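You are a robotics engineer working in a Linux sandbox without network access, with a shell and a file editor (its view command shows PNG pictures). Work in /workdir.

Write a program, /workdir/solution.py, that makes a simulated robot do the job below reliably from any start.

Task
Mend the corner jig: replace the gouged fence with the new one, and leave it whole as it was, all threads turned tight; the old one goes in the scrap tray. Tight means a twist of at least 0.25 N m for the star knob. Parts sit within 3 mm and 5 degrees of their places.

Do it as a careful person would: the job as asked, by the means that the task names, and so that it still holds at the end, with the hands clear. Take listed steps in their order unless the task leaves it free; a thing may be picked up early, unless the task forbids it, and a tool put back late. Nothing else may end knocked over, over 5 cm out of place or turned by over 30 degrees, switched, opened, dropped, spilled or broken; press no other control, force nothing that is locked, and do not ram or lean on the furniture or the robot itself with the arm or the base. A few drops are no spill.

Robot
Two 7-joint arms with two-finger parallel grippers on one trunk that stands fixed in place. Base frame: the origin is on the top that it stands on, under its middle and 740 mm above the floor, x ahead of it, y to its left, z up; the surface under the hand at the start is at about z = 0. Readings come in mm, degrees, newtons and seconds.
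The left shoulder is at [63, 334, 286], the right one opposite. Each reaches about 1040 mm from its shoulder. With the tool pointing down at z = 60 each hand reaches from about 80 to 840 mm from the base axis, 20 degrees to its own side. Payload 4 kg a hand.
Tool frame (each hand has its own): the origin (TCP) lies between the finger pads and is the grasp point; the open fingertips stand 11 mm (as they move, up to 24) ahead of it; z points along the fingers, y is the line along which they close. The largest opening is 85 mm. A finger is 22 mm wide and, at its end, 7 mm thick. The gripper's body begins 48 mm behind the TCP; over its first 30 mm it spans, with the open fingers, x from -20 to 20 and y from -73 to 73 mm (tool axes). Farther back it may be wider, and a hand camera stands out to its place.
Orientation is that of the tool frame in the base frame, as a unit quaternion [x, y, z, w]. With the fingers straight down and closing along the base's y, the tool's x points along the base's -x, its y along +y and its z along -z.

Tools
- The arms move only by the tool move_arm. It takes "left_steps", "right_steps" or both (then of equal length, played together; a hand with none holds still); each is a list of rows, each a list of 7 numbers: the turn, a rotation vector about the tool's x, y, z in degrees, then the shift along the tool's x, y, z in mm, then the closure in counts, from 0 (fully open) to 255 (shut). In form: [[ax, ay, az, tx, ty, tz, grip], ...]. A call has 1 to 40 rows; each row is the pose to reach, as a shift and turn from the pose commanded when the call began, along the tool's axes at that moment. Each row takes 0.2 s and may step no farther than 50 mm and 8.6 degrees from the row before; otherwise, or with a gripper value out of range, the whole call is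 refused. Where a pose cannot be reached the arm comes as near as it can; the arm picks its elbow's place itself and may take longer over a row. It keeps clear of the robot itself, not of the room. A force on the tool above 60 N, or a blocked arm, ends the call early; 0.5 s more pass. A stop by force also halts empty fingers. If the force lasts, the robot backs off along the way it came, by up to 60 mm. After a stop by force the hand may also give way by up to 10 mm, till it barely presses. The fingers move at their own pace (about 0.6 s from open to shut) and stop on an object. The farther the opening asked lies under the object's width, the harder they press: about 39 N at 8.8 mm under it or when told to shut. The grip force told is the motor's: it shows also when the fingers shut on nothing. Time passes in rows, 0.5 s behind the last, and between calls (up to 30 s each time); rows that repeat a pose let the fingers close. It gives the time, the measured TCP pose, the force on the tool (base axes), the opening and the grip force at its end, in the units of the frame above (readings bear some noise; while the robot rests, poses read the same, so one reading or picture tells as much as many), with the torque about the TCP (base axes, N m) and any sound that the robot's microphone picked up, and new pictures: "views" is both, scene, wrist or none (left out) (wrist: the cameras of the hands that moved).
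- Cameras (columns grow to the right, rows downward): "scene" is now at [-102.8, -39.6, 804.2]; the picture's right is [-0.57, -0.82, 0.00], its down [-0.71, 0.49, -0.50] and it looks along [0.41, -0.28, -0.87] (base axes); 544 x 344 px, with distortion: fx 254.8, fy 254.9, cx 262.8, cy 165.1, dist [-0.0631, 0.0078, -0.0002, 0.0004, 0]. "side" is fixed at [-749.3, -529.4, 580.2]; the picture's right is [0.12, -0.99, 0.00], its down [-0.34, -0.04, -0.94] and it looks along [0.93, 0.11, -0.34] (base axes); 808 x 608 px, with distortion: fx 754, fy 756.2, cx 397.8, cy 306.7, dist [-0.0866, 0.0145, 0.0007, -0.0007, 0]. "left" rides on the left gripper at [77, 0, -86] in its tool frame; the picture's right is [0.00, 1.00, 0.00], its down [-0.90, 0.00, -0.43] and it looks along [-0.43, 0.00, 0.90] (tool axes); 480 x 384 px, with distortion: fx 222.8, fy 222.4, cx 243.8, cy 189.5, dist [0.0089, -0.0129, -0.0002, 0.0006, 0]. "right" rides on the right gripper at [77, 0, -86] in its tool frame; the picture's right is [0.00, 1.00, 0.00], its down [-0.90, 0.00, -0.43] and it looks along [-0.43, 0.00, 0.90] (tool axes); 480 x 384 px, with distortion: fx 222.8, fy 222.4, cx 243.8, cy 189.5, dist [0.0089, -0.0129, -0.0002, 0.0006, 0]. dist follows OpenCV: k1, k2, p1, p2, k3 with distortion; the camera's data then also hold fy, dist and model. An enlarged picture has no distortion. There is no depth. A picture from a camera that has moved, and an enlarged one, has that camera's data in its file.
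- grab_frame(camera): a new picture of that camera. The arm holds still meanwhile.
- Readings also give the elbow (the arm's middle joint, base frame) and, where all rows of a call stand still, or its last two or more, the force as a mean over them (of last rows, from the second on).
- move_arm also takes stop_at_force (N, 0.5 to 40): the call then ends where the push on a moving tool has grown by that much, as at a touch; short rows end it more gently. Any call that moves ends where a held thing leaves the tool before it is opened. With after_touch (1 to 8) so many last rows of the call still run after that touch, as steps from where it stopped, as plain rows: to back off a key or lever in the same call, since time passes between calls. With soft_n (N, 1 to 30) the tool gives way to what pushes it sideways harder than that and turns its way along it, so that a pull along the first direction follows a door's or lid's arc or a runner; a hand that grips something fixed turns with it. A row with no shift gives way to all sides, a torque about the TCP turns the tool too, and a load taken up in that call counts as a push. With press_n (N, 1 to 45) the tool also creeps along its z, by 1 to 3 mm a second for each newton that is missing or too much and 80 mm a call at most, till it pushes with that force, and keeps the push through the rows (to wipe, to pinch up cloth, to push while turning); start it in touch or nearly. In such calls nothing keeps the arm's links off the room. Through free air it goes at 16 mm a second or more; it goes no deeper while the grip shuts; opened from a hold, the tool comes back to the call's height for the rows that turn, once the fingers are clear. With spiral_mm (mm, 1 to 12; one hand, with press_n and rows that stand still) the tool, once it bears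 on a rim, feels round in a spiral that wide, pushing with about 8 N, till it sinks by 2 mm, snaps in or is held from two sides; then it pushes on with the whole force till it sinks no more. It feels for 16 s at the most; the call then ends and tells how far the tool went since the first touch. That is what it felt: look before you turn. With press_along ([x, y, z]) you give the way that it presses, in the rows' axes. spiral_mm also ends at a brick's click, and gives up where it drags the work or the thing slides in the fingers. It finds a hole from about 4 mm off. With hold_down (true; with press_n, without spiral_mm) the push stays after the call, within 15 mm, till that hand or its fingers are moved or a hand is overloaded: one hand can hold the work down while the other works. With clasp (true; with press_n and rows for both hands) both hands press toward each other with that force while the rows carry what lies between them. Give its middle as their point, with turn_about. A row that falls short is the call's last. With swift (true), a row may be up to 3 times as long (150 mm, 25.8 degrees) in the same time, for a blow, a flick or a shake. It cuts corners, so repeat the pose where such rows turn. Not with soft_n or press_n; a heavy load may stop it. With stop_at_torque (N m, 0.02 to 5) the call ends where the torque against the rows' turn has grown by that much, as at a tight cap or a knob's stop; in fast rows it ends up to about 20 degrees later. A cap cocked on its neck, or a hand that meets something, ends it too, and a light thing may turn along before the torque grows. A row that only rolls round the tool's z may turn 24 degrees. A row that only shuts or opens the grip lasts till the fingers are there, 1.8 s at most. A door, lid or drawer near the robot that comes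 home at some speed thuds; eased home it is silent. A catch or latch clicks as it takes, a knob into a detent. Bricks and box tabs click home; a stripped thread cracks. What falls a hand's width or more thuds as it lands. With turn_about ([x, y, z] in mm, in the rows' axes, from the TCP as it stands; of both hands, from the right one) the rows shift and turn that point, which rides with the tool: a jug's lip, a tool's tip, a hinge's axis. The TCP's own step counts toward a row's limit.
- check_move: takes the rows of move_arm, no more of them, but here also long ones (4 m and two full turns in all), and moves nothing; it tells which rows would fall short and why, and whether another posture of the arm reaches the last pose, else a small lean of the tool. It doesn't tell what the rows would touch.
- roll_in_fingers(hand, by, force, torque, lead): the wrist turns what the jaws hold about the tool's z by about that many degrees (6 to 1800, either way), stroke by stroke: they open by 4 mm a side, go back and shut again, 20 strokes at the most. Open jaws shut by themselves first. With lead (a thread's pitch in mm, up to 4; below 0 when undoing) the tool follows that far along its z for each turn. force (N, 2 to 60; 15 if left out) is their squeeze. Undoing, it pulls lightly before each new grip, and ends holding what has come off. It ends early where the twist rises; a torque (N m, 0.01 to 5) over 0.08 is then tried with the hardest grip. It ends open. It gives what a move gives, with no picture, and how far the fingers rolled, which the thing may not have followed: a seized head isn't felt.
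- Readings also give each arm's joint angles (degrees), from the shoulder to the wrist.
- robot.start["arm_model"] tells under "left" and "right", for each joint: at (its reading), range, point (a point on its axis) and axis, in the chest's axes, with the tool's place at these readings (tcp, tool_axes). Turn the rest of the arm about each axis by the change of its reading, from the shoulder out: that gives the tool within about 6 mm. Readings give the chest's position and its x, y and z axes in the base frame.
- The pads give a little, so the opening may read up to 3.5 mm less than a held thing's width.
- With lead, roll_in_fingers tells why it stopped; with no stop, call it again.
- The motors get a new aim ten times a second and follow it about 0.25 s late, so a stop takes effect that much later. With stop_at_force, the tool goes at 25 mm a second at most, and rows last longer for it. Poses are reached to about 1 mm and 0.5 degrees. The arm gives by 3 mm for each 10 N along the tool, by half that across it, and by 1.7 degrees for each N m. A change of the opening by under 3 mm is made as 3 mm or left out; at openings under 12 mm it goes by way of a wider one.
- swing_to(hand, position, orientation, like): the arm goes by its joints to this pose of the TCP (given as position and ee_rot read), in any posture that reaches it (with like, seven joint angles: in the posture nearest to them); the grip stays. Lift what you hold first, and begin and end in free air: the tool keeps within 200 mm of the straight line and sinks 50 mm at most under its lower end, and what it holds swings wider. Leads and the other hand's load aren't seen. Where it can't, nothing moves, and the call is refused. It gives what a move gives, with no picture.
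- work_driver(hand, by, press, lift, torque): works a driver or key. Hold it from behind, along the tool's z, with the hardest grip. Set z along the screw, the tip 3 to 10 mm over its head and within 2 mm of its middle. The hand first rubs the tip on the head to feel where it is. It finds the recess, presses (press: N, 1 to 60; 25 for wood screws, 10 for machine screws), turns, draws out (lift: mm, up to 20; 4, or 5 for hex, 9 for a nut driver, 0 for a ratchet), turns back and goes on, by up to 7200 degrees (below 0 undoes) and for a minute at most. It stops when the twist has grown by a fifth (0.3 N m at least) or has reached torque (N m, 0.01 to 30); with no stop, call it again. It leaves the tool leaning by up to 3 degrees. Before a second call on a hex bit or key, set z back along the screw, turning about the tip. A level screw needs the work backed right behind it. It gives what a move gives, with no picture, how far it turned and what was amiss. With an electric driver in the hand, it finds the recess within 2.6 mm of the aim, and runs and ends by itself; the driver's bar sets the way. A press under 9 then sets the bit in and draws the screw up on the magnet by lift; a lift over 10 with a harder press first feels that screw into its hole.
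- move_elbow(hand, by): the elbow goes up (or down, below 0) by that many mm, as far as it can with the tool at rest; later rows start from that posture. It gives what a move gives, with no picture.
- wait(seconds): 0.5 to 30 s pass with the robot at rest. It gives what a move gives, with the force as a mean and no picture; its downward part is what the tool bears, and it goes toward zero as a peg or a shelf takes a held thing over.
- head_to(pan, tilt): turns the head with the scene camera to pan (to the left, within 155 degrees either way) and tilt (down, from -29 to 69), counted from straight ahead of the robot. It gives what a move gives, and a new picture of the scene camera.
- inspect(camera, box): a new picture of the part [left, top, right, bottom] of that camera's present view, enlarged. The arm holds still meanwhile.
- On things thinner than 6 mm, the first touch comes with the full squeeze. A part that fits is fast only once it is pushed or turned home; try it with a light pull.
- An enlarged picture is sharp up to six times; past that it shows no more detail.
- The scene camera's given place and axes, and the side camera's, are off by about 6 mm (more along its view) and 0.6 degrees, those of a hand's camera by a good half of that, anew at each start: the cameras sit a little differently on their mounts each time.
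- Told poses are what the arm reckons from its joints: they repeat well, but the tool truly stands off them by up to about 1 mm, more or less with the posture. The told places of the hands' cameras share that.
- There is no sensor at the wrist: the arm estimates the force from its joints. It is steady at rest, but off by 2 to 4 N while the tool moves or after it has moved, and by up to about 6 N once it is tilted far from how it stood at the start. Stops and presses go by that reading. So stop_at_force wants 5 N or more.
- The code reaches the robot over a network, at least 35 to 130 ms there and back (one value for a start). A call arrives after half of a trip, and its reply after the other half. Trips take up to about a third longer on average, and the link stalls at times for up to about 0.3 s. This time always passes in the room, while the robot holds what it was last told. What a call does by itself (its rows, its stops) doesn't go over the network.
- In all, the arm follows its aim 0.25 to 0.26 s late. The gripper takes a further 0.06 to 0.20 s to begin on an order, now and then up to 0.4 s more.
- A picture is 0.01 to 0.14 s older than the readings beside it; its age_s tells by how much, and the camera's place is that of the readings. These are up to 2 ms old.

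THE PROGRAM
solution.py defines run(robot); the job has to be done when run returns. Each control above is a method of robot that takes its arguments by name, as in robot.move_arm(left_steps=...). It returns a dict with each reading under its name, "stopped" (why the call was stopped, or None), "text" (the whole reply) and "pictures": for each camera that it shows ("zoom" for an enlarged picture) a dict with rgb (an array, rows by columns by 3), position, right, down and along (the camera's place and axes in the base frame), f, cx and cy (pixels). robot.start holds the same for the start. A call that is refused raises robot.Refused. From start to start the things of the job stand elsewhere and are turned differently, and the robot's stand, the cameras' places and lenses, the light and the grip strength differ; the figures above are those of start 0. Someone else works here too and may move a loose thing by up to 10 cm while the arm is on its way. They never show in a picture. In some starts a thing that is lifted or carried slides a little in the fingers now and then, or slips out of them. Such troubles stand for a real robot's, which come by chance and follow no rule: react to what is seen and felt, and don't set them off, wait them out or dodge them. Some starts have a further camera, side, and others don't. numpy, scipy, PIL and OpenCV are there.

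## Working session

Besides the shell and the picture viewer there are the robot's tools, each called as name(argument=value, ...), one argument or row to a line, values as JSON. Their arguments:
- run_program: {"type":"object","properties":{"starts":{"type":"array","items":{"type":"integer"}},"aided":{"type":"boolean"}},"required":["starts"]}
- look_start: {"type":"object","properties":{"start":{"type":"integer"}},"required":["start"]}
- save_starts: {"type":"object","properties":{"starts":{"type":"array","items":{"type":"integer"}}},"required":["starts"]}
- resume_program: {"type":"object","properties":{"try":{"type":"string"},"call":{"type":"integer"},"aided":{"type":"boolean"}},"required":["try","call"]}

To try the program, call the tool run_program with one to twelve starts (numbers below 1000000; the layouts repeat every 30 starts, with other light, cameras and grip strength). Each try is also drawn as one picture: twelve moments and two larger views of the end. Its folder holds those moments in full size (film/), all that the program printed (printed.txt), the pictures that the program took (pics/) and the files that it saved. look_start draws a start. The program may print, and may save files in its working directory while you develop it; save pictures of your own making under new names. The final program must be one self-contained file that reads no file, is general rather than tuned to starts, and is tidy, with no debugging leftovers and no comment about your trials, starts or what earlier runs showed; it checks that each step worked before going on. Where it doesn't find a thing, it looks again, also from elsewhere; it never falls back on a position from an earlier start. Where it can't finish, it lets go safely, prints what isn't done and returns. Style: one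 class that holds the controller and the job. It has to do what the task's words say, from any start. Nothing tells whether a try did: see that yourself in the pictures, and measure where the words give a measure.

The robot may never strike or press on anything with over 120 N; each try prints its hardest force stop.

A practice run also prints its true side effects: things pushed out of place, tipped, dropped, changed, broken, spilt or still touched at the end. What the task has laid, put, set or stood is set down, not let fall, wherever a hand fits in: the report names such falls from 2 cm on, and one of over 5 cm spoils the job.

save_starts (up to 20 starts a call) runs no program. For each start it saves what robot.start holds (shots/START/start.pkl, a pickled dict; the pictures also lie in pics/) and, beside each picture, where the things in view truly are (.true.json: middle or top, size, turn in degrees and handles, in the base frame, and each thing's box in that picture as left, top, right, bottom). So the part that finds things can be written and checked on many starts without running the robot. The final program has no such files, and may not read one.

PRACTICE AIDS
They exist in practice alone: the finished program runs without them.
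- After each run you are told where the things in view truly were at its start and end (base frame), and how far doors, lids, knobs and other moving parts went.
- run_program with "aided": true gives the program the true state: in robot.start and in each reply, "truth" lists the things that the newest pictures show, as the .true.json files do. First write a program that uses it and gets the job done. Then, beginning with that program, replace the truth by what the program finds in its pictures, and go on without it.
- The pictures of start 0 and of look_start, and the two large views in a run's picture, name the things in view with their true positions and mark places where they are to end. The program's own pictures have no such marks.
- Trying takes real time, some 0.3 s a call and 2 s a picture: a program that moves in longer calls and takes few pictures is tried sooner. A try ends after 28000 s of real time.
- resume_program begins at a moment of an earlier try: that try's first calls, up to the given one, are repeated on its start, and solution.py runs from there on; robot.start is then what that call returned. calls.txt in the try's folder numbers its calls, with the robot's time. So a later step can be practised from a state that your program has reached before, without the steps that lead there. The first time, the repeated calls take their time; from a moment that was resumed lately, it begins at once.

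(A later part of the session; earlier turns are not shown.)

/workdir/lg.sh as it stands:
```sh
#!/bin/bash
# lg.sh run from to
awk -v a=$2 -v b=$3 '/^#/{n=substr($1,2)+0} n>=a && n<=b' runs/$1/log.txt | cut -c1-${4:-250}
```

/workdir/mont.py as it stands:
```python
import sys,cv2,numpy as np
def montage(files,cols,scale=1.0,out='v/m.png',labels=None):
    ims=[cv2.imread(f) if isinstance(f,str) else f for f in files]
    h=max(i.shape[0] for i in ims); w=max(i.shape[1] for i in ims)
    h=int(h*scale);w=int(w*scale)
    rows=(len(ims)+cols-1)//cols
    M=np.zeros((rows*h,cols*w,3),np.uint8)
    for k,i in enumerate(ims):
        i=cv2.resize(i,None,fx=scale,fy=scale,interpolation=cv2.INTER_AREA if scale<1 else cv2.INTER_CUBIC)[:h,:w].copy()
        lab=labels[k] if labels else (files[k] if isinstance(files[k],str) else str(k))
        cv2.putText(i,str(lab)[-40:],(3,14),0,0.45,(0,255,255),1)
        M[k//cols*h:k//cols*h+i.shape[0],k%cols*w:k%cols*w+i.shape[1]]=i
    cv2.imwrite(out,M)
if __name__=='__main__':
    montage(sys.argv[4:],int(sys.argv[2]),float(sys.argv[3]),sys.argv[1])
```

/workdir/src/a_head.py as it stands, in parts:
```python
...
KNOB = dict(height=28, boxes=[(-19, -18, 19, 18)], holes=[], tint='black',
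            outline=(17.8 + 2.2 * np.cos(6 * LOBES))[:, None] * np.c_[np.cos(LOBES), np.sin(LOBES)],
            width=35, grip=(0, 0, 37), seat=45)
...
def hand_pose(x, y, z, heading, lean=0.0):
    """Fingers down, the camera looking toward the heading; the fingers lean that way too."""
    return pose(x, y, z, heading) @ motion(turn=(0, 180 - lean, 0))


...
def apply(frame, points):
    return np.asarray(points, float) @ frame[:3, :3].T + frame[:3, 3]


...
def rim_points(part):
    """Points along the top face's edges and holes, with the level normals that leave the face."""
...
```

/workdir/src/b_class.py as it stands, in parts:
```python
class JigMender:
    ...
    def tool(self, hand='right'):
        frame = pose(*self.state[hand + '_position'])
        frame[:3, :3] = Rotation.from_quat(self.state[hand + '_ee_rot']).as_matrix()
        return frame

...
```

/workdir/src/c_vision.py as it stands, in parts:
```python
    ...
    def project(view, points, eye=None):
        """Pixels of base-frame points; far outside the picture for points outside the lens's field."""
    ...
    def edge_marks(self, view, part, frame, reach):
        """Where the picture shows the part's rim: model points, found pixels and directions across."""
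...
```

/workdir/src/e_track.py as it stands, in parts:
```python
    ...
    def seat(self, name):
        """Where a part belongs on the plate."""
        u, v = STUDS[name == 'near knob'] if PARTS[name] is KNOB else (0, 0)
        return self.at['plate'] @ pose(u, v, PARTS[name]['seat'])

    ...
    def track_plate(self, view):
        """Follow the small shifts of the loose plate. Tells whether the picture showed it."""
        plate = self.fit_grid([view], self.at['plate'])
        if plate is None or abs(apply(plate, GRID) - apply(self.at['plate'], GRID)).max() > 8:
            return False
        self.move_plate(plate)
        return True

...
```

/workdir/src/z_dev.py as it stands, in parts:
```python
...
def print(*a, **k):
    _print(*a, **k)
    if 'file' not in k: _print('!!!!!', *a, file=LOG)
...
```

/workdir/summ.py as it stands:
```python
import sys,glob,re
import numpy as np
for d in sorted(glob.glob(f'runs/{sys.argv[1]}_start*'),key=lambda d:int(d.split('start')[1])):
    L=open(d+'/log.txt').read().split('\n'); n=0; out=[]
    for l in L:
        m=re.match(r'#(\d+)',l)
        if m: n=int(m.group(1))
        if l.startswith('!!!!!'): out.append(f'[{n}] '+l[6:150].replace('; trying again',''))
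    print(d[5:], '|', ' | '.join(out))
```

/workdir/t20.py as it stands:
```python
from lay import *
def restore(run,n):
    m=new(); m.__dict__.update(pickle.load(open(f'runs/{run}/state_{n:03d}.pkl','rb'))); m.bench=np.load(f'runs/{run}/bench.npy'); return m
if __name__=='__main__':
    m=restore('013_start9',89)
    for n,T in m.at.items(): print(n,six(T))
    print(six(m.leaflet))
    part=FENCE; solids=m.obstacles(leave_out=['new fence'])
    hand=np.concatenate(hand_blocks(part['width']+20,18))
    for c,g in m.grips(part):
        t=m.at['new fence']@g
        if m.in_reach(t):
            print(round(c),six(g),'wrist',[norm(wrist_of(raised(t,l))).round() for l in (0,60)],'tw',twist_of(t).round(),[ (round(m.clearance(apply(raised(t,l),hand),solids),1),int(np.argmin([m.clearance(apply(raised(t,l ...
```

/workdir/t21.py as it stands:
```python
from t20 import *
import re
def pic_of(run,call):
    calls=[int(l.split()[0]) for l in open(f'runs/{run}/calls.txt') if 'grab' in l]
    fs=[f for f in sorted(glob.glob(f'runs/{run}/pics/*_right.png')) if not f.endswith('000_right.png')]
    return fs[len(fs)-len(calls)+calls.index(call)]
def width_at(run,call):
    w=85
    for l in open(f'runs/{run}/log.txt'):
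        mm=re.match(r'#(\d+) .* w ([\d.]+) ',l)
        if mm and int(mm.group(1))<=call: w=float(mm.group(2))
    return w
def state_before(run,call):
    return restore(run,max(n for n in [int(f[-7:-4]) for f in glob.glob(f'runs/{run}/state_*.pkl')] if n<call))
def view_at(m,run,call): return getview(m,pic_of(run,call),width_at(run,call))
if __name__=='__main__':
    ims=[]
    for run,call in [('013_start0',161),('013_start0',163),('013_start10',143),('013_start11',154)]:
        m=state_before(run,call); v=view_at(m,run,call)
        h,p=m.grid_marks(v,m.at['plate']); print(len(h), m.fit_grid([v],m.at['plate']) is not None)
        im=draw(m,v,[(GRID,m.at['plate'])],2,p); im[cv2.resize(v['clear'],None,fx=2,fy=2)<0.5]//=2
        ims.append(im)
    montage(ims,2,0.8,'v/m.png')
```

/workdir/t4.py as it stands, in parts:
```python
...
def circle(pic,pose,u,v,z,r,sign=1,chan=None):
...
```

View /workdir/v/m.png

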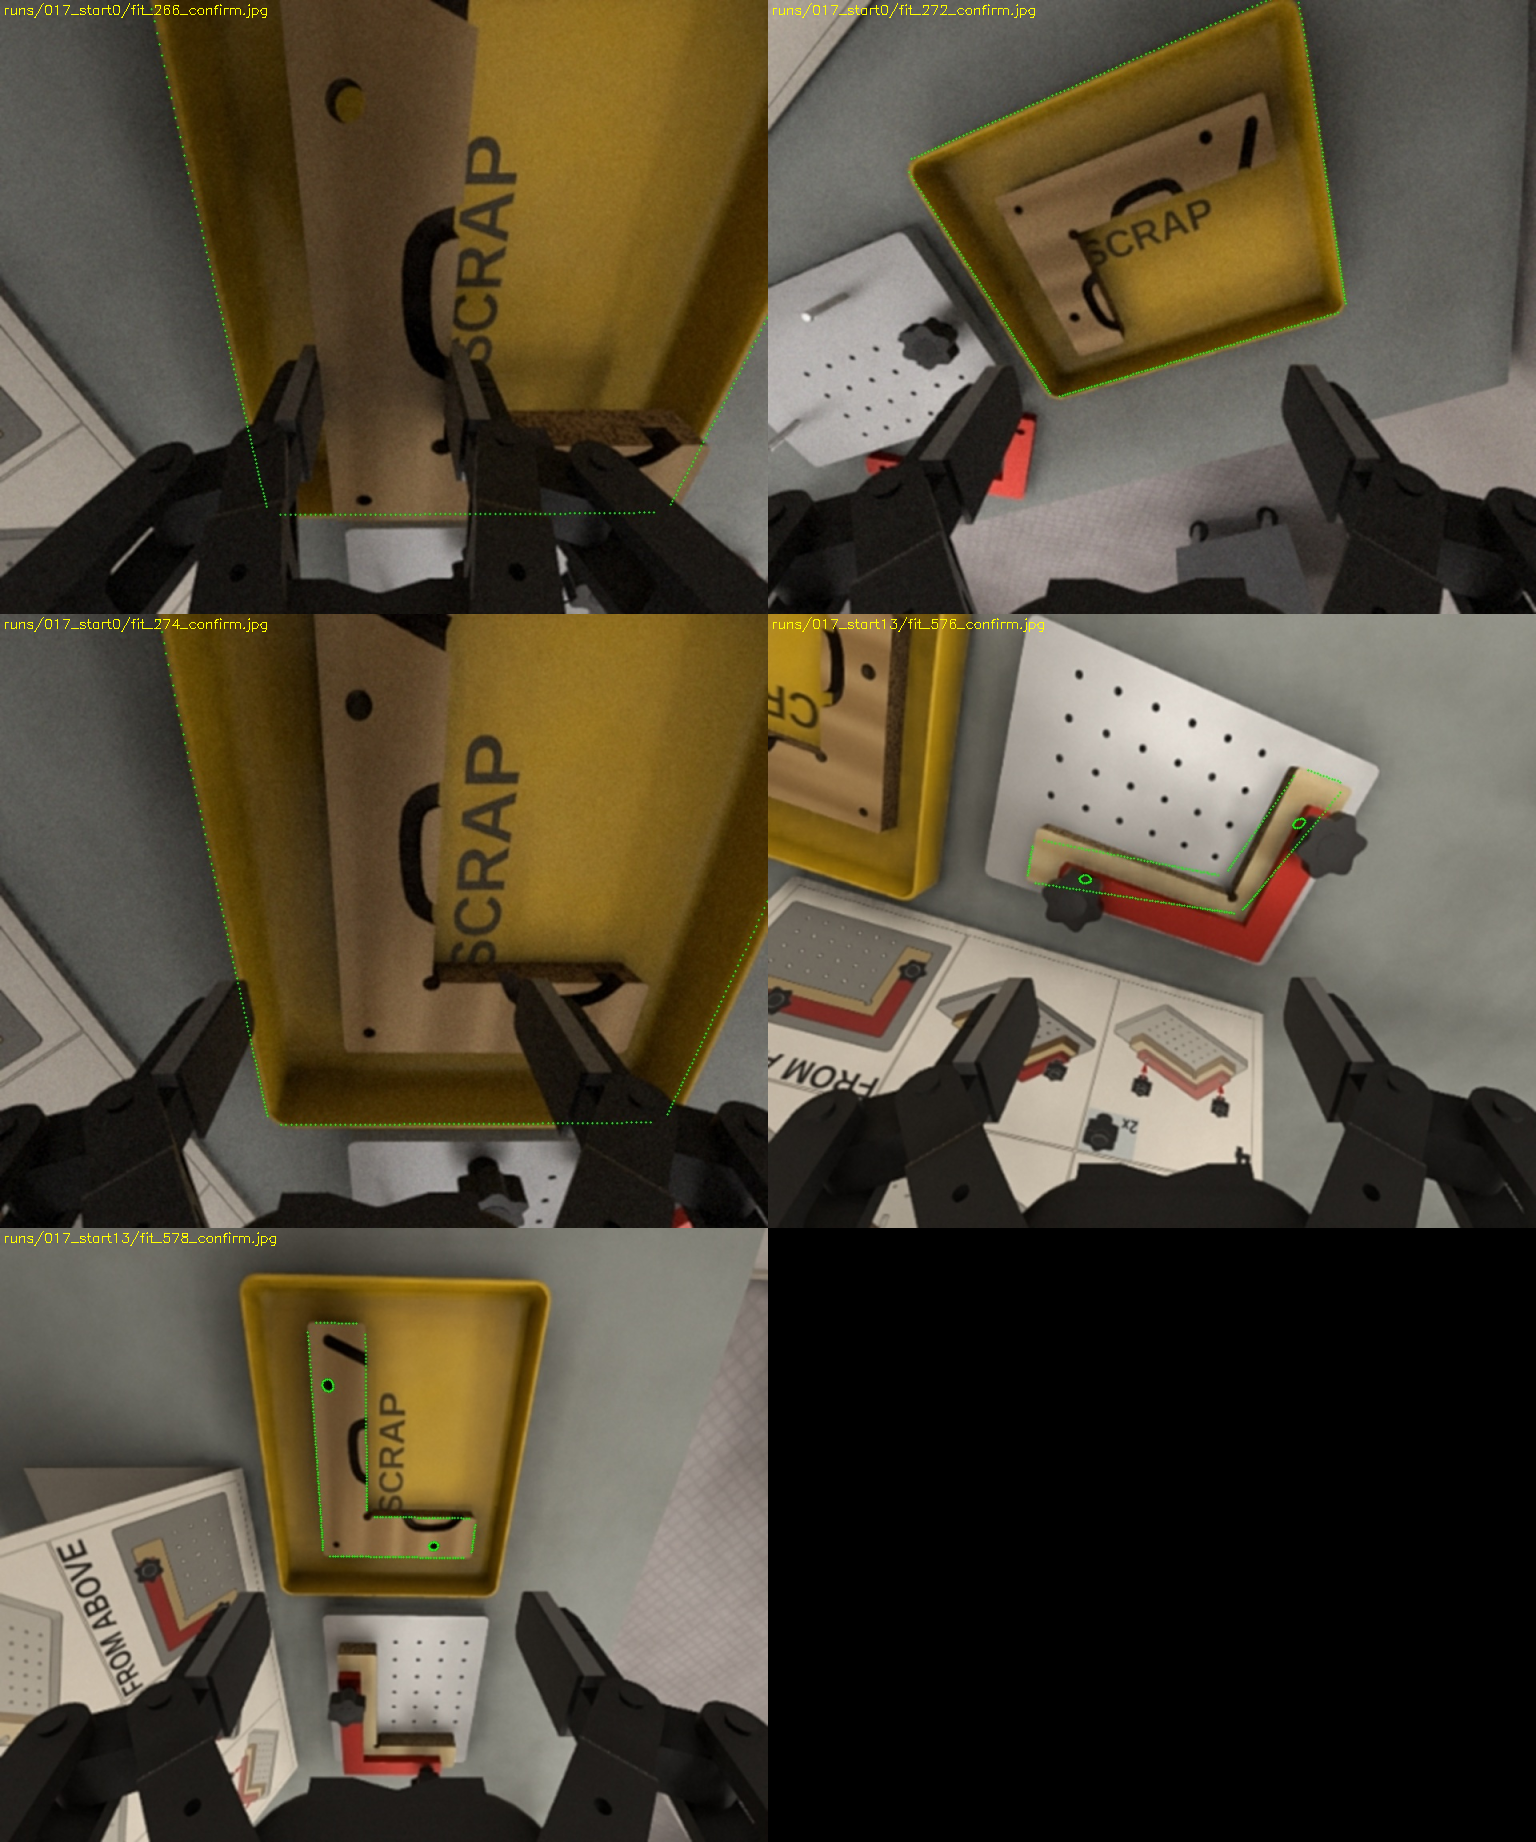

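```bash
cd /workdir && ./lg.sh 017_start1 130 156 200 | grep -v TRUTH; echo; ./lg.sh 017_start8 126 136 200;  python mont.py v/m.png 3 0.6 runs/017_start1/fit_138_confirm.jpg runs/017_start1/fit_148_confirm.jpg runs/017_start7/fit_135_confirm.jpg runs/017_start13/fit_133_confirm.jpg runs/017_start8/fit_13[0-4]_confirm.jpg
```

```text
#130 t203 move 11x [   0.2   -0.    60.1  -54.9 -117.6   19.6  255. ]  -> [ 390.3 -500.1   80.7] h-104.8 l0.5 F [-3.1, -0.8, 2.5] w 34.4 J [-44  31 -24 118  81] 
#131 grab_frame
#132 t204 move 1x [ -0.4   0.3   0.1  -0.2  -0.2   0.  255. ]  -> [ 389.6 -500.7   80.4] h-105.3 l0.3 F [-2.0, -1.7, -0.8] w 34.4 J [-45  31 -24 118  81] 
#133 t206 move 2x [  0.2  -0.3  -0.4   0.4   0.2  32.4 255. ] {'stop_at_force': 7} -> [ 389.8 -500.2   52.7] h-104.7 l0.2 F [-0.6, -0.8, 3.3] w 34.4 J [-43  35 -21 120  80] stopped in row 2 (right han
#134 t207 move 1x [  0.   0.   0.   0.   0.   0. 109.]  -> [ 389.9 -500.2   52.7] h-104.7 l0.2 F [-0.3, -0.9, 2.9] w 48.4 J [-43  35 -21 120  80] 
#135 t208 move 2x [  0.   -0.    0.    0.1   0.1 -35.  109. ]  -> [ 390.6 -499.7   87.9] h-104.8 l0.2 F [-1.5, 0.1, 0.3] w 48.4 J [-45  30 -25 118  82] 
===== take off the near knob
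#136 t209 move 1x [0. 0. 0. 0. 0. 0. 0.]  -> [ 390.2 -499.9   87.6] h-104.7 l0.2 F [-0.4, -1.1, -0.1] w 85.2 J [-45  30 -24 118  82] 
#137 t210 move 6x [  -0.     0.2  -29.8   53.1 -109.2  -54.6    0. ]  -> [ 297.8 -420.7  141.6] h-75.2 l0.2 F [-0.8, -1.5, 0.8] w 85.2 J [-58  13 -43 133 110] 
#138 grab_frame
   confirm near knob centre [ 278.24 -347.09   59.  ] [-44.69   0.  ] share 0.50 
!!!!! the near knob was not where it had been; trying again
#139 t212 move 1x [ 0. -0.  0.  0. -0.  0.  0.]  -> [ 298.1 -421.1  141.4] h-75.2 l0.1 F [-1.6, -1.3, 0.6] w 85.2 J [-58  13 -42 133 110] 
#140 t213 move 1x [0. 0. 0. 0. 0. 0. 0.]  -> [ 298.1 -421.1  141.5] h-75.2 l0.1 F [-1.6, -1.3, 0.5] w 85.2 J [-58  13 -42 133 110] 
#141 t217 move 19x [  0.1  -0.  129.2  27.2  60.8 -48.5   0. ]  -> [ 350.1 -378.9  190.6] h155.9 l0.2 F [-0.3, 0.0, -0.9] w 85.2 J [-29   8 -21 122 -18] 
#142 grab_frame
#143 t219 move 6x [ -0.2  -0.  -39.7 -18.2 -50.3   0.8   0. ]  -> [ 354.  -325.1  190.5] h-164.4 l0.3 F [-0.1, -1.6, 1.6] w 85.2 J [-25   9 -29 122   8] 
#144 grab_frame
   spot near knob centre [ 135. -172.   14.] [-0.  0.] share 0.58 
   spot near knob centre [ 261. -346.   31.] [-0.  0.] share 0.73 
   spot near knob centre [ 273. -346.   49.] [-0.  0.] share 0.85 
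   spot near knob centre [ 285. -346.   66.] [-0.  0.] share 0.74 
   confirm near knob centre [ 136.26 -175.99   21.59] [-4.99 31.56] share 1.00 
#145 t222 move 1x [0. 0. 0. 0. 0. 0. 0.]  -> [ 354.1 -325.2  190.4] h-164.6 l0.2 F [-0.1, -1.7, 1.6] w 85.2 J [-25   9 -29 122   8] 
#146 t226 move 20x [  -0.2    0.2 -135.4  -53.9 -160.5   65.9    0. ]  -> [ 258.7 -185.5  124.4] h-28.6 l0.2 F [0.4, -1.7, 2.5] w 85.2 J [-14  22 -63 136  78] 
#147 t228 move 7x [ -0.    0.2 -46.9  53.3   2.   23.    0. ]  -> [ 212.4 -158.1  101.5] h17.9 l0.2 F [-0.8, -2.1, 0.5] w 85.2 J [ -4  30 -69 140  95] 
#148 grab_frame
   confirm near knob centre [ 134.48 -164.84   15.08] [30.3  31.56] share 0.46 
!!!!! the near knob was not where it had been; trying again
#149 t230 move 1x [  0.   -0.   -0.    0.    0.  -13.5   0. ]  -> [ 212.4 -157.6  115.3] h17.8 l0.3 F [0.3, -2.4, -1.0] w 85.2 J [ -8  28 -73 139  98] 
#150 t230 move 1x [0. 0. 0. 0. 0. 0. 0.]  -> [ 212.2 -157.9  115. ] h17.8 l0.2 F [0.2, -2.3, -1.1] w 85.2 J [ -8  29 -73 139  98] 
#151 t235 move 20x [  -0.1   -0.2  137.2  -30.7  115.5 -119.8    0. ]  -> [207.4 -38.7 235.6] h-119.3 l0.1 F [-0.6, -2.0, 1.7] w 85.2 J [ 24  12 -46 112 -13] 
#152 grab_frame
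#153 t236 move 2x [  0.1  -0.1 -10.   -2.8 -27.    0.6   0. ]  -> [182.2 -28.5 234.3] h-109.4 l0.0 F [2.3, -1.9, 0.7] w 85.2 J [ 26  12 -49 112  -9] 
#154 grab_frame
   spot near knob centre [-39.  20.  14.] [-0.  0.] share 0.52 
   spot near knob centre [66. 14. 31.] [-0.  0.] share 0.51 
   spot near knob centre [75. 17. 49.] [-0.  0.] share 0.52 
   spot near knob centre [81. 20. 66.] [-0.  0.] share 0.54 
   confirm near knob centre [-8.25 21.87 62.6 ] [62.01 63.7 ] share 0.71 
#155 t240 move 1x [0. 0. 0. 0. 0. 0. 0.]  -> [182.5 -28.5 234.5] h-109.5 l0.1 F [2.3, -1.9, 0.9] w 85.2 J [ 26  12 -49 112  -9] 
!!!!! Stopped: the fingers cannot get at the near knob. Not done: take off the near knob, take off the clamp bar, scrap the gouged fence, fit the new fence, put back the clamp bar, tighten the near kn
#156 t241 move 1x [0. 0. 0. 0. 0. 0. 0.]  -> [182.5 -28.5 234.5] h-109.5 l0.1 F [2.4, -2.0, 0.8] w 85.2 J [ 26  12 -49 112  -9] 

#126 t199 move 2x [ -0.1  -0.2   0.   -0.1   0.7  32.7 255. ] {'stop_at_force': 7} -> [ 461.4 -571.9   52.7] h-105.1 l0.4 F [-0.1, -1.3, -0.1] w 34.4 J [-41  41 -15 101  93] stopped in row 2 (right ha
      TRUTH star knob [(461.0, -572.0, 31.0, 15.0, 0), (349.0, -418.0, 59.0, -45.0, 0)]
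#127 t200 move 1x [  0.   0.   0.   0.   0.   0. 109.]  -> [ 461.4 -571.9   52.6] h-105.1 l0.4 F [0.1, -1.6, -0.7] w 48.4 J [-41  41 -15 101  93] 
#128 t201 move 2x [ -0.    0.   -0.    0.1   0.2 -35.  109. ]  -> [ 461.7 -572.2   88.2] h-105.1 l0.4 F [-0.2, 0.1, -1.3] w 48.4 J [-42  38 -16  99  94] 
===== take off the near knob
#129 t202 move 1x [0. 0. 0. 0. 0. 0. 0.]  -> [ 461.4 -571.6   87.7] h-105.1 l0.4 F [-0.5, 0.2, -0.1] w 85.3 J [-42  38 -16  99  94] 
#130 t206 move 20x [  -0.1   -0.5  135.   174.5 -202.1  -54.7    0. ]  -> [ 312.5 -350.1  141.6] h119.7 l0.2 F [-0.3, -0.9, -1.7] w 85.3 J [ 10   8  17 135 -51] 
#131 grab_frame
   confirm near knob centre [ 349.76 -417.39   59.  ] [-44.46   0.  ] share 0.79 
#132 t209 move 4x [ -0.1  -0.2 -15.8  76.8   1.1  29.9 106. ]  -> [ 349.4 -417.6  111.8] h135.3 l0.6 F [0.4, -0.2, 0.0] w 49.1 J [ -6  18  14 129 -19] 
#133 t210 move 1x [  0.   0.   0.   0.   0.   0. 106.]  -> [ 349.3 -417.6  111.7] h135.3 l0.4 F [0.2, 0.4, -1.4] w 49.1 J [ -6  18  14 129 -19] 
#134 grab_frame
   confirm near knob centre [ 346.95 -415.38   59.  ] [-51.73   0.  ] share 0.33 
!!!!! the near knob has been moved; trying again
#135 t211 move 1x [ -0.    0.    0.   -0.    0.   -3.3 106. ]  -> [ 349.3 -417.4  115. ] h135.3 l0.4 F [1.0, 0.1, -0.5] w 49.1 J [ -5  18  14 129 -19] 
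#136 t212 move 1x [0. 0. 0. 0. 0. 0. 0.]  -> [ 349.4 -417.4  114.9] h135.6 l0.4 F [0.4, 0.6, -0.7] w 85.3 J [ -5  18  14 129 -19] 
```

View /workdir/v/m.png

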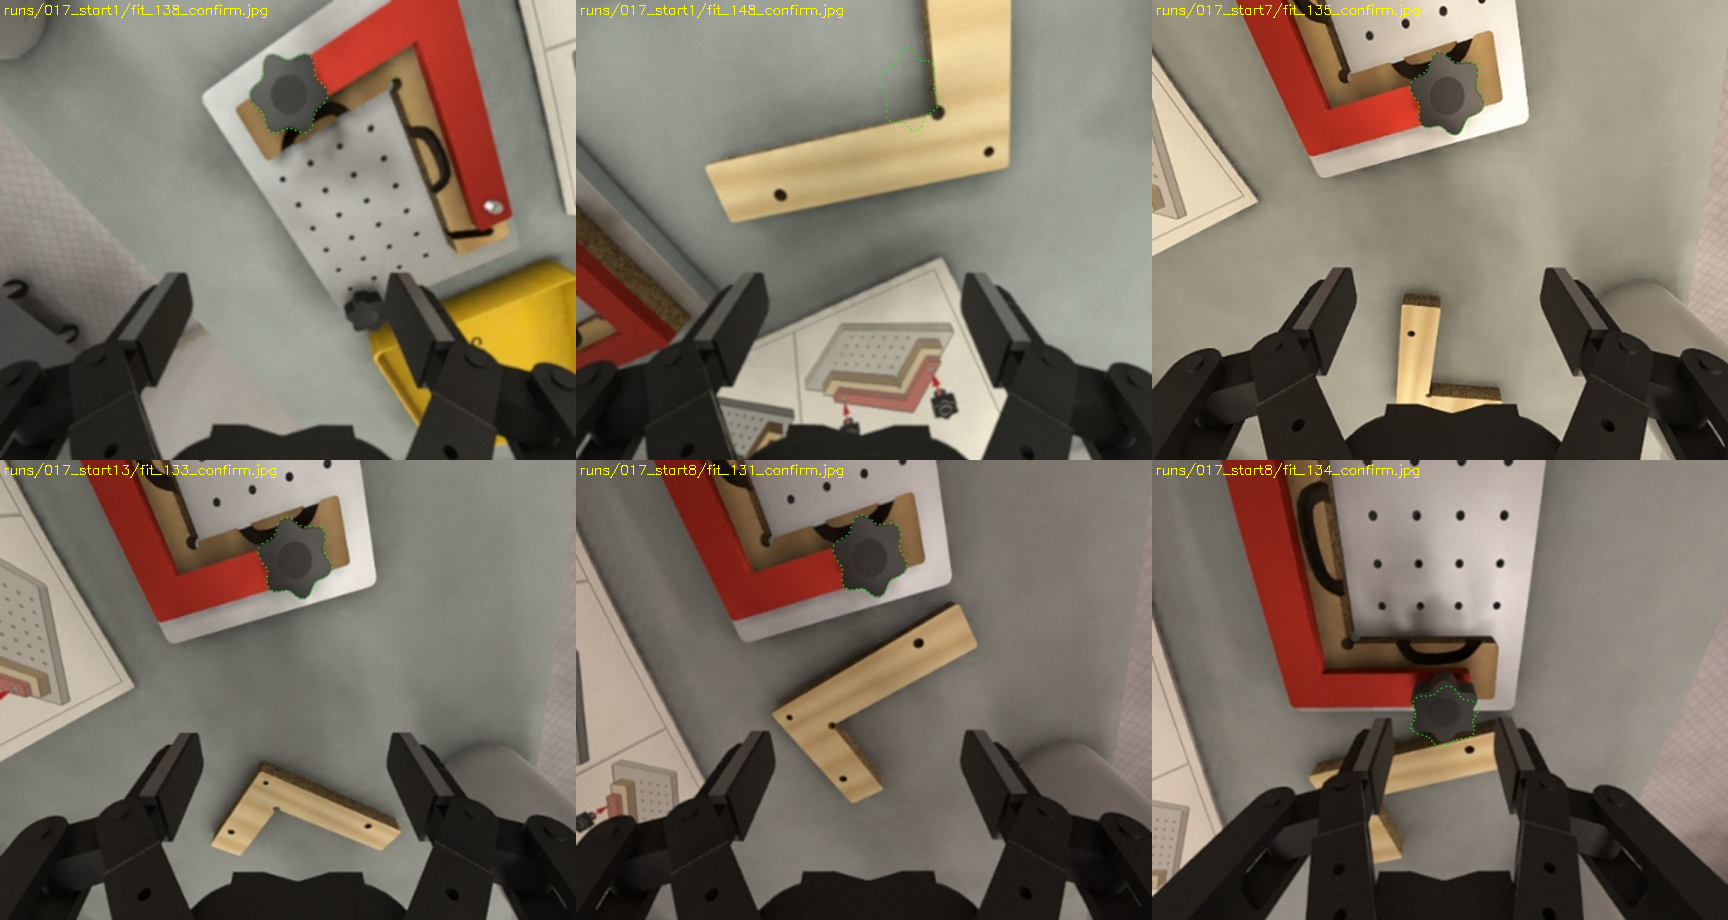

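```bash
cd /workdir && for r in 012 013 014 015 016 017; do python summ.py $r 2>/dev/null | sed 's/\[[0-9]*\] the old fence did not come to rest where it should |//g' | cut -c1-420; done; ls runs | wc -l; grep -l "held thing" runs/*/calls.txt runs/*/log.txt 2>/dev/null | head -20; cat runs/017_start13/printed.txt; ls runs/017_start13 | grep -v "fit_\|state_"
```

```text
012_start1 | [67] the clamp bar slipped out of the fingers | [74] the clamp bar was not where it had been | [75] Stopped: the fingers cannot get at the clamp bar. Not done: take off the clamp bar, scrap the gouged fence, fit the new fence, put back the clam
012_start5 | [186] The jig is mended.
013_start0 | [165] the plate was not seen where it had been | [200] Stopped: the near knob does not get tight. Not done: tighten the near knob, tighten the far knob.
013_start1 | [149] the clamp bar slipped out of the fingers | [222] Stopped: the near knob does not get tight. Not done: tighten the near knob, tighten the far knob.
013_start2 | [173] Stopped: the near knob does not get tight. Not done: tighten the near knob, tighten the far knob.
013_start3 | [37] the far knob did not come to rest where it should | [116] the new fence did not go over the studs | [138] the new fence did not go over the studs | [194] Stopped: the near knob does not get tight. Not done: tighten the near knob, tighten the far knob.
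013_start4 | [89] the old fence slipped out of the fingers | [106] the old fence caught on something | [107] the old fence slipped out of the fingers | [125] the old fence caught on something | [126] the old fence slipped out of the fingers | [136] Stopped: the fingers cannot get at the old fence. Not done: scrap the gouged fence, fit the new fence, put back the clamp bar, tighten the near 
013_start6 | [130] the new fence did not go over the studs | [149] the new fence did not go over the studs | [161] the new fence did not go over the studs | [169] the new fence did not go over the studs | [199] the new fence did not go over the studs | [228] the new fence did not go over the studs | [228] Stopped: too many tries went wrong. Not done: fit the new fence, put back the clamp bar, tighten the near knob, t
013_start7 | [58] the near knob did not come to rest where it should | [62] the near knob did not come to rest where it should | [66] the near knob did not come to rest where it should | [70] the near knob did not come to rest where it should | [74] the near knob did not come to rest where it should | [78] the near knob did not come to rest where it should | [78] Stopped: too many tries went wrong. Not done: take off
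013_start8 | [94] the new fence could not be reached, the fingers met something | [111] the new fence slipped out of the fingers | [132] the hand did not arrive (out of reach) | [133] the hand did not arrive (out of reach) | [134] the hand did not arrive (out of reach) | [135] the hand did not arrive (out of reach) | [135] Stopped: too many tries went wrong. Not done: fit the new fence, put back the clamp bar, tighte
013_start9 | [90] Stopped: the fingers cannot get at the new fence. Not done: fit the new fence, put back the clamp bar, tighten the near knob, tighten the far kn
013_start10 | [147] the plate was not seen where it had been | [185] Stopped: the near knob does not get tight. Not done: tighten the near knob, tighten the far knob.
013_start11 | [158] the plate was not seen where it had been | [206] Stopped: the near knob does not get tight. Not done: tighten the near knob, tighten the far knob.
013_start12 | [186] Stopped: the near knob does not get tight. Not done: tighten the near knob, tighten the far knob.
014_start0 | 
015_start0 | 
016_start8 | 
017_start0 | [266] the tray was not where it had been |        [307] Stopped: too many tries went wrong. Not done: scrap the gouged fence, fit the new fence, put back the clamp bar, tighten the near knob, tighten 
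017_start1 | [138] the near knob was not where it had been | [148] the near knob was not where it had been | [155] Stopped: the fingers cannot get at the near knob. Not done: take off the near knob, take off the clamp bar, scrap the gouged fence, fit the new 
017_start4 | [264] the tray was not where it had been |        [305] Stopped: too many tries went wrong. Not done: scrap the gouged fence, fit the new fence, put back the clamp bar, tighten the near knob, tighten 
017_start6 | [263] the tray was not where it had been |        [304] Stopped: too many tries went wrong. Not done: scrap the gouged fence, fit the new fence, put back the clamp bar, tighten the near knob, tighten 
017_start7 | [135] the near knob was not where it had been | [144] the near knob was not where it had been | [289] the old fence slipped out of the fingers | [307] the tray was not where it had been | [315] the tray was not where it had been |      [346] Stopped: too many tries went wrong. Not done: scrap the gouged fence, fit the new fence, put back the clamp bar, tighten the near knob, tighten 
017_start8 | [134] the near knob has been moved | [146] the near knob has been moved | [158] the near knob has been moved | [170] the near knob has been moved | [182] the near knob has been moved | [326] the tray was not where it had been |        [367] Stopped: too many tries went wrong. Not done: scrap the gouged fence, fit the new fence, put back the clamp bar, tighten the near knob, tighten 
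017_start9 | [278] the tray was not where it had been |      [311] the tray was not where it had been |  [322] Stopped: too many tries went wrong. Not done: scrap the gouged fence, fit the new fence, put back the clamp bar, tighten the near knob, tighten 
017_start13 | [133] the near knob was not where it had been | [281] the old fence slipped out of the fingers | [314] the new fence slipped out of the fingers | [465] the far knob did not take to its thread | [476] the far knob did not take to its thread | [487] the far knob did not take to its thread | [496] the far knob did not take to its thread | [578] Stopped: the gouged fence is not seen in the tray. Not done: c
45
runs/012_start1/log.txt
runs/013_start1/log.txt
runs/013_start4/log.txt
runs/013_start8/log.txt
runs/017_start13/log.txt
runs/017_start7/log.txt
the near knob was not where it had been; trying again
the old fence slipped out of the fingers; trying again
the new fence slipped out of the fingers; trying again
the far knob did not take to its thread; trying again
the far knob did not take to its thread; trying again
the far knob did not take to its thread; trying again
the far knob did not take to its thread; trying again
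Stopped: the gouged fence is not seen in the tray. Not done: check the work.
bench.npy
calls.txt
film
film.png
log.txt
pics
printed.txt
solution.py
```

```bash
cd /workdir && ./lg.sh 017_start13 452 503 230
```

```text
#452 t761 move 1x [  0.   0.   0.   0.   0.   0. 106.]  -> [ 461.8 -571.6   83.7] h135.7 l0.4 F [-2.3, -1.0, -1.0] w 49.1 J [-24  37  11 100  -5] 
#453 grab_frame
   confirm far knob centre [ 463.22 -571.87   31.  ] [75.08  0.  ] share 0.89 
#454 t763 move 2x [  0.4  -0.    0.4  -0.1  -0.7  29.7 106. ] {'stop_at_force': 10} -> [ 462.1 -570.9   53.6] h135.2 l0.2 F [-1.2, 0.4, 1.4] w 49.1 J [-24  40  10 101  -4] 
#455 t764 move 1x [  0.   0.   0.   0.   0.   0. 255.]  -> [ 462.1 -571.    53.9] h135.2 l0.2 F [-1.3, 0.6, 1.7] w 34.4 J [-24  40  10 101  -4] 
#456 t766 move 2x [  0.   -0.   -0.    0.   -0.1 -27.  255. ] {'stop_at_force': 14} -> [ 462.  -571.    81.2] h135.2 l0.2 F [-2.0, 0.6, -0.7] w 34.4 J [-24  37  11 100  -5] 
      TRUTH star knob [(462.0, -571.0, 58.0, 15.0, 0), (349.0, -417.0, 59.0, -76.0, 0)]
#457 t771 move 20x [   0.    -0.2 -132.7  -44.3  -99.5  -17.6  255. ]  -> [ 501.1 -468.7   98.5] h-92.3 l0.2 F [-2.7, -0.8, -0.2] w 34.4 J [-34  38 -24 100  88] 
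      TRUTH star knob [(502.0, -470.0, 75.0, 148.0, 0), (349.0, -417.0, 59.0, -76.0, 0)]
#458 t772 move 5x [ -0.    0.2 -28.2  21.9   3.5  -0.6 255. ]  -> [ 505.9 -447.3   99.3] h-64.3 l0.4 F [-2.8, -2.0, 0.8] w 34.4 J [-36  39 -32  99 108] 
      TRUTH star knob [(506.0, -448.0, 76.0, 176.0, 0), (349.0, -417.0, 59.0, -76.0, 0)]
#459 grab_frame
#460 t774 move 4x [ -0.1  -0.4  -0.2   0.5  -0.2   0.3 255. ]  -> [ 505.4 -447.1   99.3] h-63.8 l0.4 F [-3.2, -0.7, 1.0] w 34.4 J [-35  39 -32 100 108] 
#461 t777 move 15x [  0.   0.   0.   0.   0.   0. 255.] {'press_n': 6} -> [ 505.9 -447.3   89.3] h-63.8 l0.5 F [-3.1, -0.8, 5.8] w 34.9 J [-35  40 -31 101 107] 
      TRUTH new fence [(429.0, -451.0, 26.0, -45.0, 0)]
      TRUTH clamp bar [(428.0, -437.0, 40.0, -45.0, 0)]
      TRUTH star knob [(505.0, -445.0, 66.0, 176.0, 3), (350.0, -418.0, 59.0, -77.0, 0)]
      TRUTH jig plate [(433.0, -458.0, 26.0, -45.0, 0)]
#462 t781 move 15x [  0.   0.   0.   0.   0.   0. 255.] {'press_n': 6} -> [ 506.  -447.2   89.3] h-63.8 l0.5 F [-3.0, -0.6, 5.7] w 34.9 J [-35  40 -31 101 107] 
      TRUTH star knob [(506.0, -445.0, 66.0, 176.0, 3), (350.0, -418.0, 59.0, -77.0, 0)]
#463 t786 move 13x [  0.   0. 180.   0.   0.  -0. 255.] {'press_n': 6} -> [ 505.8 -447.7   89.1] h115.9 l0.3 F [-2.9, -3.4, 3.0] w 34.9 J [ -3  36  18 102 -35] 
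      TRUTH star knob [(507.0, -451.0, 66.0, -4.0, 3), (350.0, -418.0, 59.0, -77.0, 0)]
#464 t788 move 3x [  0.    0.    0.    0.    0.   -5.2 255. ]  -> [ 505.  -446.9   91.6] h116.0 l0.3 F [-0.8, -1.6, -1.9] w 34.9 J [ -3  36  18 102 -35] 
      TRUTH new fence [(430.0, -451.0, 26.0, -45.0, 0)]
      TRUTH star knob [(507.0, -451.0, 69.0, -3.0, 3), (350.0, -418.0, 59.0, -77.0, 0)]
      TRUTH jig plate [(434.0, -459.0, 26.0, -45.0, 0)]
#465 t788 move 1x [ -0.   0.   0.   0.  -0. -10. 255.]  -> [ 505.2 -447.1  101.8] h116.0 l0.3 F [-1.8, -2.3, -1.4] w 34.9 J [ -2  35  19 101 -36] 
      TRUTH star knob [(508.0, -451.0, 79.0, -3.0, 3), (350.0, -418.0, 59.0, -77.0, 0)]
!!!!! the far knob did not take to its thread; trying again
#466 t793 move 20x [  -0.    -0.5 -138.4    0.    -0.2    2.2  255. ]  -> [ 505.6 -446.7  100.1] h-105.8 l0.2 F [-3.5, -0.4, -0.2] w 34.9 J [-28  36 -19 100  75] 
      TRUTH star knob [(507.0, -443.0, 77.0, 135.0, 3), (350.0, -418.0, 59.0, -77.0, 0)]
#467 t795 move 6x [ -0.2   0.1 -41.8  -0.3  -0.    1.1 255. ]  -> [ 505.2 -447.6   98.5] h-63.9 l0.3 F [-2.4, -1.2, -0.3] w 34.9 J [-35  39 -31 100 109] 
      TRUTH star knob [(504.0, -444.0, 76.0, 177.0, 3), (350.0, -418.0, 59.0, -77.0, 0)]
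#468 grab_frame
#469 t796 move 4x [ -0.3  -0.1   0.2   0.4   0.5  -0.5 255. ]  -> [ 506.  -447.1   99.3] h-63.9 l0.4 F [-2.6, -0.5, -0.2] w 34.9 J [-35  39 -31 100 109] 
      TRUTH star knob [(505.0, -444.0, 77.0, 177.0, 3), (350.0, -418.0, 59.0, -77.0, 0)]
#470 t798 move 4x [  0.2  -0.    0.1   0.2  -0.2   0.1 255. ]  -> [ 505.3 -446.2   98.9] h-63.9 l0.4 F [-2.6, -1.5, 0.0] w 34.9 J [-35  39 -31 100 109] 
      TRUTH star knob [(504.0, -443.0, 76.0, 177.0, 3), (350.0, -418.0, 59.0, -77.0, 0)]
#471 t799 move 4x [  0.1  -0.    0.1  -0.3  -0.1  -0.  255. ]  -> [ 505.6 -446.9   98.8] h-64.2 l0.1 F [-2.1, -0.2, 0.6] w 34.9 J [-34  39 -30 100 108] 
      TRUTH star knob [(504.0, -444.0, 76.0, 177.0, 3), (350.0, -418.0, 59.0, -77.0, 0)]
#472 t803 move 15x [  0.   0.   0.   0.   0.   0. 255.] {'press_n': 6} -> [ 505.9 -447.    88.9] h-64.2 l0.3 F [-2.6, 0.3, 5.9] w 34.9 J [-34  40 -30 100 108] 
      TRUTH star knob [(505.0, -444.0, 66.0, 177.0, 3), (350.0, -418.0, 59.0, -77.0, 0)]
#473 t806 move 15x [  0.   0.   0.   0.   0.   0. 255.] {'press_n': 6} -> [ 506.2 -447.1   88.9] h-64.2 l0.3 F [-2.0, 0.1, 5.6] w 34.9 J [-34  40 -30 100 108] 
#474 t812 move 13x [  0.   0. 180.   0.   0.  -0. 255.] {'press_n': 6} -> [ 505.7 -447.7   88.8] h115.7 l0.3 F [-2.1, -1.8, 5.5] w 34.9 J [ -2  36  20 102 -34] 
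      TRUTH star knob [(508.0, -452.0, 66.0, -3.0, 3), (350.0, -418.0, 59.0, -77.0, 0)]
#475 t813 move 3x [  0.    0.    0.    0.    0.   -5.2 255. ]  -> [ 505.2 -447.    90.8] h115.8 l0.1 F [-1.9, -1.7, -0.5] w 34.9 J [ -2  36  20 102 -35] 
      TRUTH star knob [(508.0, -451.0, 68.0, -3.0, 3), (350.0, -418.0, 59.0, -77.0, 0)]
#476 t814 move 1x [  0.  -0.   0.   0.  -0. -10. 255.]  -> [ 505.1 -446.8  100.8] h115.8 l0.1 F [-0.8, -2.5, -1.0] w 34.9 J [ -2  35  20 101 -35] 
      TRUTH star knob [(507.0, -451.0, 78.0, -3.0, 3), (350.0, -418.0, 59.0, -77.0, 0)]
!!!!! the far knob did not take to its thread; trying again
#477 t819 move 20x [   0.1   -0.1 -138.5    0.2   -0.2    1.4  255. ]  -> [ 505.4 -446.8   99.7] h-105.5 l0.2 F [-2.6, 1.2, -1.5] w 34.4 J [-27  36 -18 100  76] 
      TRUTH star knob [(507.0, -444.0, 73.0, 134.0, 1), (350.0, -418.0, 59.0, -77.0, 0)]
#478 t821 move 6x [ -0.    0.2 -41.4  -0.1   0.1   0.7 255. ]  -> [ 506.3 -447.3   99.3] h-64.2 l0.2 F [-0.7, -1.2, -0.3] w 34.4 J [-34  39 -30 100 109] 
      TRUTH star knob [(505.0, -444.0, 73.0, 176.0, 1), (350.0, -418.0, 59.0, -77.0, 0)]
#479 grab_frame
#480 t822 move 4x [ -0.2  -0.   -0.1   0.7  -0.6   0.3 255. ]  -> [ 504.9 -446.5   98.6] h-64.1 l0.5 F [-0.4, -0.8, -0.1] w 34.4 J [-34  38 -30 100 109] 
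      TRUTH star knob [(504.0, -443.0, 72.0, 176.0, 1), (350.0, -418.0, 59.0, -77.0, 0)]
#481 t824 move 4x [  0.3  -0.   -0.   -0.3   0.2  -0.2 255. ]  -> [ 505.1 -447.2   98.8] h-64.1 l0.2 F [-1.3, -0.9, -0.7] w 34.4 J [-34  39 -30 100 109] 
      TRUTH star knob [(504.0, -444.0, 72.0, 176.0, 1), (350.0, -418.0, 59.0, -77.0, 0)]
#482 t825 move 4x [ -0.    0.1  -0.    0.    0.1  -0.1 255. ]  -> [ 505.5 -447.4   99.6] h-64.1 l0.3 F [-1.3, -0.7, -0.9] w 34.4 J [-34  39 -30 100 109] 
      TRUTH star knob [(504.0, -444.0, 73.0, 176.0, 1), (350.0, -418.0, 59.0, -77.0, 0)]
#483 t829 move 15x [  0.   0.   0.   0.   0.   0. 255.] {'press_n': 6} -> [ 505.1 -447.1   92.5] h-64.1 l0.2 F [-1.7, -1.4, 5.2] w 34.4 J [-34  39 -30 100 109] 
      TRUTH star knob [(504.0, -444.0, 66.0, 176.0, 1), (350.0, -418.0, 59.0, -77.0, 0)]
#484 t832 move 15x [  0.   0.   0.   0.   0.   0. 255.] {'press_n': 6} -> [ 505.4 -447.2   92.5] h-64.1 l0.2 F [-1.8, -1.5, 5.2] w 34.4 J [-34  39 -30 100 109] 
#485 t838 move 13x [  0.   0. 180.   0.   0.  -0. 255.] {'press_n': 6} -> [ 505.7 -448.2   92.5] h115.9 l0.0 F [-3.9, -1.5, 5.9] w 34.4 J [ -2  36  20 101 -34] 
      TRUTH star knob [(508.0, -452.0, 66.0, -4.0, 1), (350.0, -418.0, 59.0, -77.0, 0)]
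#486 t839 move 3x [  0.    0.    0.    0.    0.   -5.2 255. ]  -> [ 505.4 -447.4   95. ] h115.9 l0.1 F [-1.8, -0.8, -2.2] w 34.4 J [ -2  36  20 101 -34] 
      TRUTH new fence [(430.0, -452.0, 26.0, -45.0, 0)]
      TRUTH clamp bar [(428.0, -438.0, 40.0, -45.0, 0)]
      TRUTH star knob [(507.0, -451.0, 69.0, -4.0, 0), (350.0, -418.0, 59.0, -77.0, 0)]
#487 t840 move 1x [ -0.  -0.  -0.  -0.  -0. -10. 255.]  -> [ 504.9 -446.4  105.1] h115.9 l0.2 F [-1.8, 0.3, -2.1] w 34.4 J [ -1  35  20 101 -35] 
      TRUTH star knob [(507.0, -450.0, 79.0, -4.0, 0), (350.0, -418.0, 59.0, -77.0, 0)]
!!!!! the far knob did not take to its thread; trying again
#488 t844 move 20x [  -0.2    0.  -138.5    0.6   -0.2    4.7  255. ]  -> [ 506.4 -447.8  100.4] h-105.8 l0.2 F [-2.9, -0.3, -0.8] w 34.4 J [-27  36 -18 100  76] 
      TRUTH star knob [(508.0, -445.0, 74.0, 134.0, 0), (350.0, -418.0, 59.0, -77.0, 0)]
#489 t846 move 6x [ -0.1  -0.2 -41.8   0.5  -1.1   1.4 255. ]  -> [ 504.7 -447.2   98.6] h-63.9 l0.4 F [-1.8, -1.0, 0.3] w 34.4 J [-34  38 -29 100 109] 
      TRUTH star knob [(504.0, -445.0, 72.0, 176.0, 0), (350.0, -418.0, 59.0, -77.0, 0)]
#490 grab_frame
      TRUTH star knob [(504.0, -444.0, 72.0, 176.0, 0), (350.0, -418.0, 59.0, -77.0, 0)]
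#491 t848 move 4x [  0.1   0.4   0.2  -0.1   0.8  -0.4 255. ]  -> [ 505.6 -447.    99.5] h-64.1 l0.4 F [-1.2, -2.4, 0.2] w 34.4 J [-34  39 -29 100 109] 
      TRUTH star knob [(504.0, -444.0, 73.0, 176.0, 0), (350.0, -418.0, 59.0, -77.0, 0)]
#492 t851 move 15x [  0.   0.   0.   0.   0.   0. 255.] {'press_n': 6} -> [ 505.5 -446.4   92.7] h-64.0 l0.4 F [-2.1, -1.3, 5.7] w 34.4 J [-33  39 -29 100 109] 
      TRUTH star knob [(504.0, -444.0, 66.0, 176.0, 0), (350.0, -418.0, 59.0, -77.0, 0)]
#493 t855 move 15x [  0.   0.   0.   0.   0.   0. 255.] {'press_n': 6} -> [ 505.5 -446.4   92.7] h-64.0 l0.4 F [-2.0, -1.4, 5.6] w 34.4 J [-33  39 -29 100 109] 
#494 t860 move 13x [  0.   0. 180.   0.   0.  -0. 255.] {'press_n': 6} -> [ 507.1 -447.9   92.3] h115.8 l0.4 F [-2.5, -2.6, 7.3] w 34.4 J [ -1  36  21 101 -34] 
      TRUTH star knob [(509.0, -451.0, 66.0, -4.0, 1), (350.0, -418.0, 59.0, -77.0, 0)]
#495 t862 move 3x [  0.    0.    0.    0.    0.   -5.2 255. ]  -> [ 505.6 -446.3   94.2] h115.8 l0.3 F [-1.9, -1.2, -1.3] w 34.4 J [ -1  36  21 101 -35] 
      TRUTH new fence [(431.0, -452.0, 26.0, -45.0, 0)]
      TRUTH clamp bar [(429.0, -438.0, 40.0, -45.0, 0)]
      TRUTH star knob [(508.0, -450.0, 68.0, -4.0, 0), (351.0, -418.0, 59.0, -77.0, 0)]
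      TRUTH jig plate [(435.0, -459.0, 26.0, -45.0, 0)]
#496 t862 move 1x [ -0.   0.  -0.   0.   0. -10. 255.]  -> [ 505.4 -446.   103.8] h115.8 l0.3 F [-1.0, 0.1, -2.8] w 34.4 J [ -1  35  21 101 -35] 
      TRUTH star knob [(507.0, -450.0, 78.0, -4.0, 0), (351.0, -418.0, 59.0, -77.0, 0)]
!!!!! the far knob did not take to its thread; trying again
#497 t867 move 20x [   0.1    0.4 -138.5    0.7    0.3    3.7  255. ]  -> [ 506.  -447.3   99.9] h-105.7 l0.3 F [-3.2, -1.1, -1.2] w 34.4 J [-27  36 -18 100  77] 
      TRUTH star knob [(507.0, -444.0, 74.0, 134.0, 0), (351.0, -418.0, 59.0, -77.0, 0)]
#498 t869 move 6x [  0.3  -0.2 -41.6   0.2  -0.6   0.9 255. ]  -> [ 505.6 -447.    99.5] h-64.0 l0.1 F [-0.3, -1.8, -0.7] w 34.4 J [-34  38 -29 100 110] 
      TRUTH star knob [(504.0, -444.0, 73.0, 176.0, 0), (351.0, -418.0, 59.0, -77.0, 0)]
#499 grab_frame
#500 t873 move 15x [  0.   0.   0.   0.   0.   0. 255.] {'press_n': 6} -> [ 505.7 -447.2   92.6] h-64.1 l0.1 F [-2.8, -1.3, 4.6] w 34.4 J [-33  39 -28 100 109] 
      TRUTH star knob [(505.0, -444.0, 66.0, 176.0, 0), (351.0, -418.0, 59.0, -77.0, 0)]
#501 t876 move 15x [  0.   0.   0.   0.   0.   0. 255.] {'press_n': 6} -> [ 505.9 -447.1   92.6] h-64.1 l0.1 F [-3.3, -1.2, 6.7] w 34.4 J [-33  39 -28 100 109] 
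#502 t882 move 13x [  0.   0. 180.   0.   0.  -0. 255.] {'press_n': 6} -> [ 506.2 -446.6   91.7] h116.1 l0.1 F [-1.6, 1.5, 5.4] w 34.4 J [ -1  36  21 102 -34] 
      TRUTH clamp bar [(430.0, -438.0, 40.0, -45.0, 0)]
      TRUTH star knob [(508.0, -450.0, 65.0, -4.0, 0), (352.0, -418.0, 59.0, -77.0, 0)]
#503 t883 move 3x [  0.    0.    0.    0.    0.   -5.2 255. ]  -> [ 506.2 -446.6   91.7] h116.1 l0.1 F [1.3, 0.7, -4.4] w 34.4 J [ -1  36  21 102 -34] 
```

```bash
cd /workdir && cat > t30.py <<'EOF'
from t21 import *
def crop(m,v,P,marks=None,pts=None,half=45,scale=5):
    c=m.project(v,np.array([P]))[0]; x,y=int(c[0])-half,int(c[1])-half
    im=cv2.copyMakeBorder(np.uint8(v['rgb'][...,::-1]),100,100,100,100,0)[y+100:y+100+2*half,x+100:x+100+2*half]
    im=np.uint8(255*(im/255.)**0.7)
    im=cv2.resize(im,None,fx=scale,fy=scale,interpolation=cv2.INTER_CUBIC)
    for arr,col in((pts,(0,255,0)),(marks,(0,0,255))):
        if arr is not None:
            for u,w in arr:
                if abs(u)<3000: cv2.circle(im,(int((u-x+.5)*scale),int((w-y+.5)*scale)),1,col,-1)
    return im
if __name__=='__main__':
    ims=[]
    for run,call,name in [('017_start1',138,'near knob'),('017_start7',135,'near knob'),('017_start13',133,'near knob'),('017_start8',131,'near knob'),('017_start8',134,'near knob'),('017_start13',459,'far knob'),('017_start13',468,'far knob'),('017_start13',479,'far knob')]:
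        m=state_before(run,call); v=view_at(m,run,call); m.held=None
        if call<400:
            m.track_plate(v); T=m.seat(name)
        else: T=m.tool()@inv(hand_pose(0,0,37,0))
        pts,px,ac,sh=m.edge_marks(v,KNOB,T,2.5); print(len(pts),sh)
        ims.append(crop(m,v,apply(T,(0,0,22)),px,m.project(v,apply(T,rim_points(KNOB)[0]))))
    montage(ims,4,1,'v/m.png')
EOF
python t30.py
```

```text
26 48
24 48
26 48
37 48
12 26
14 14
1 14
0 14
```

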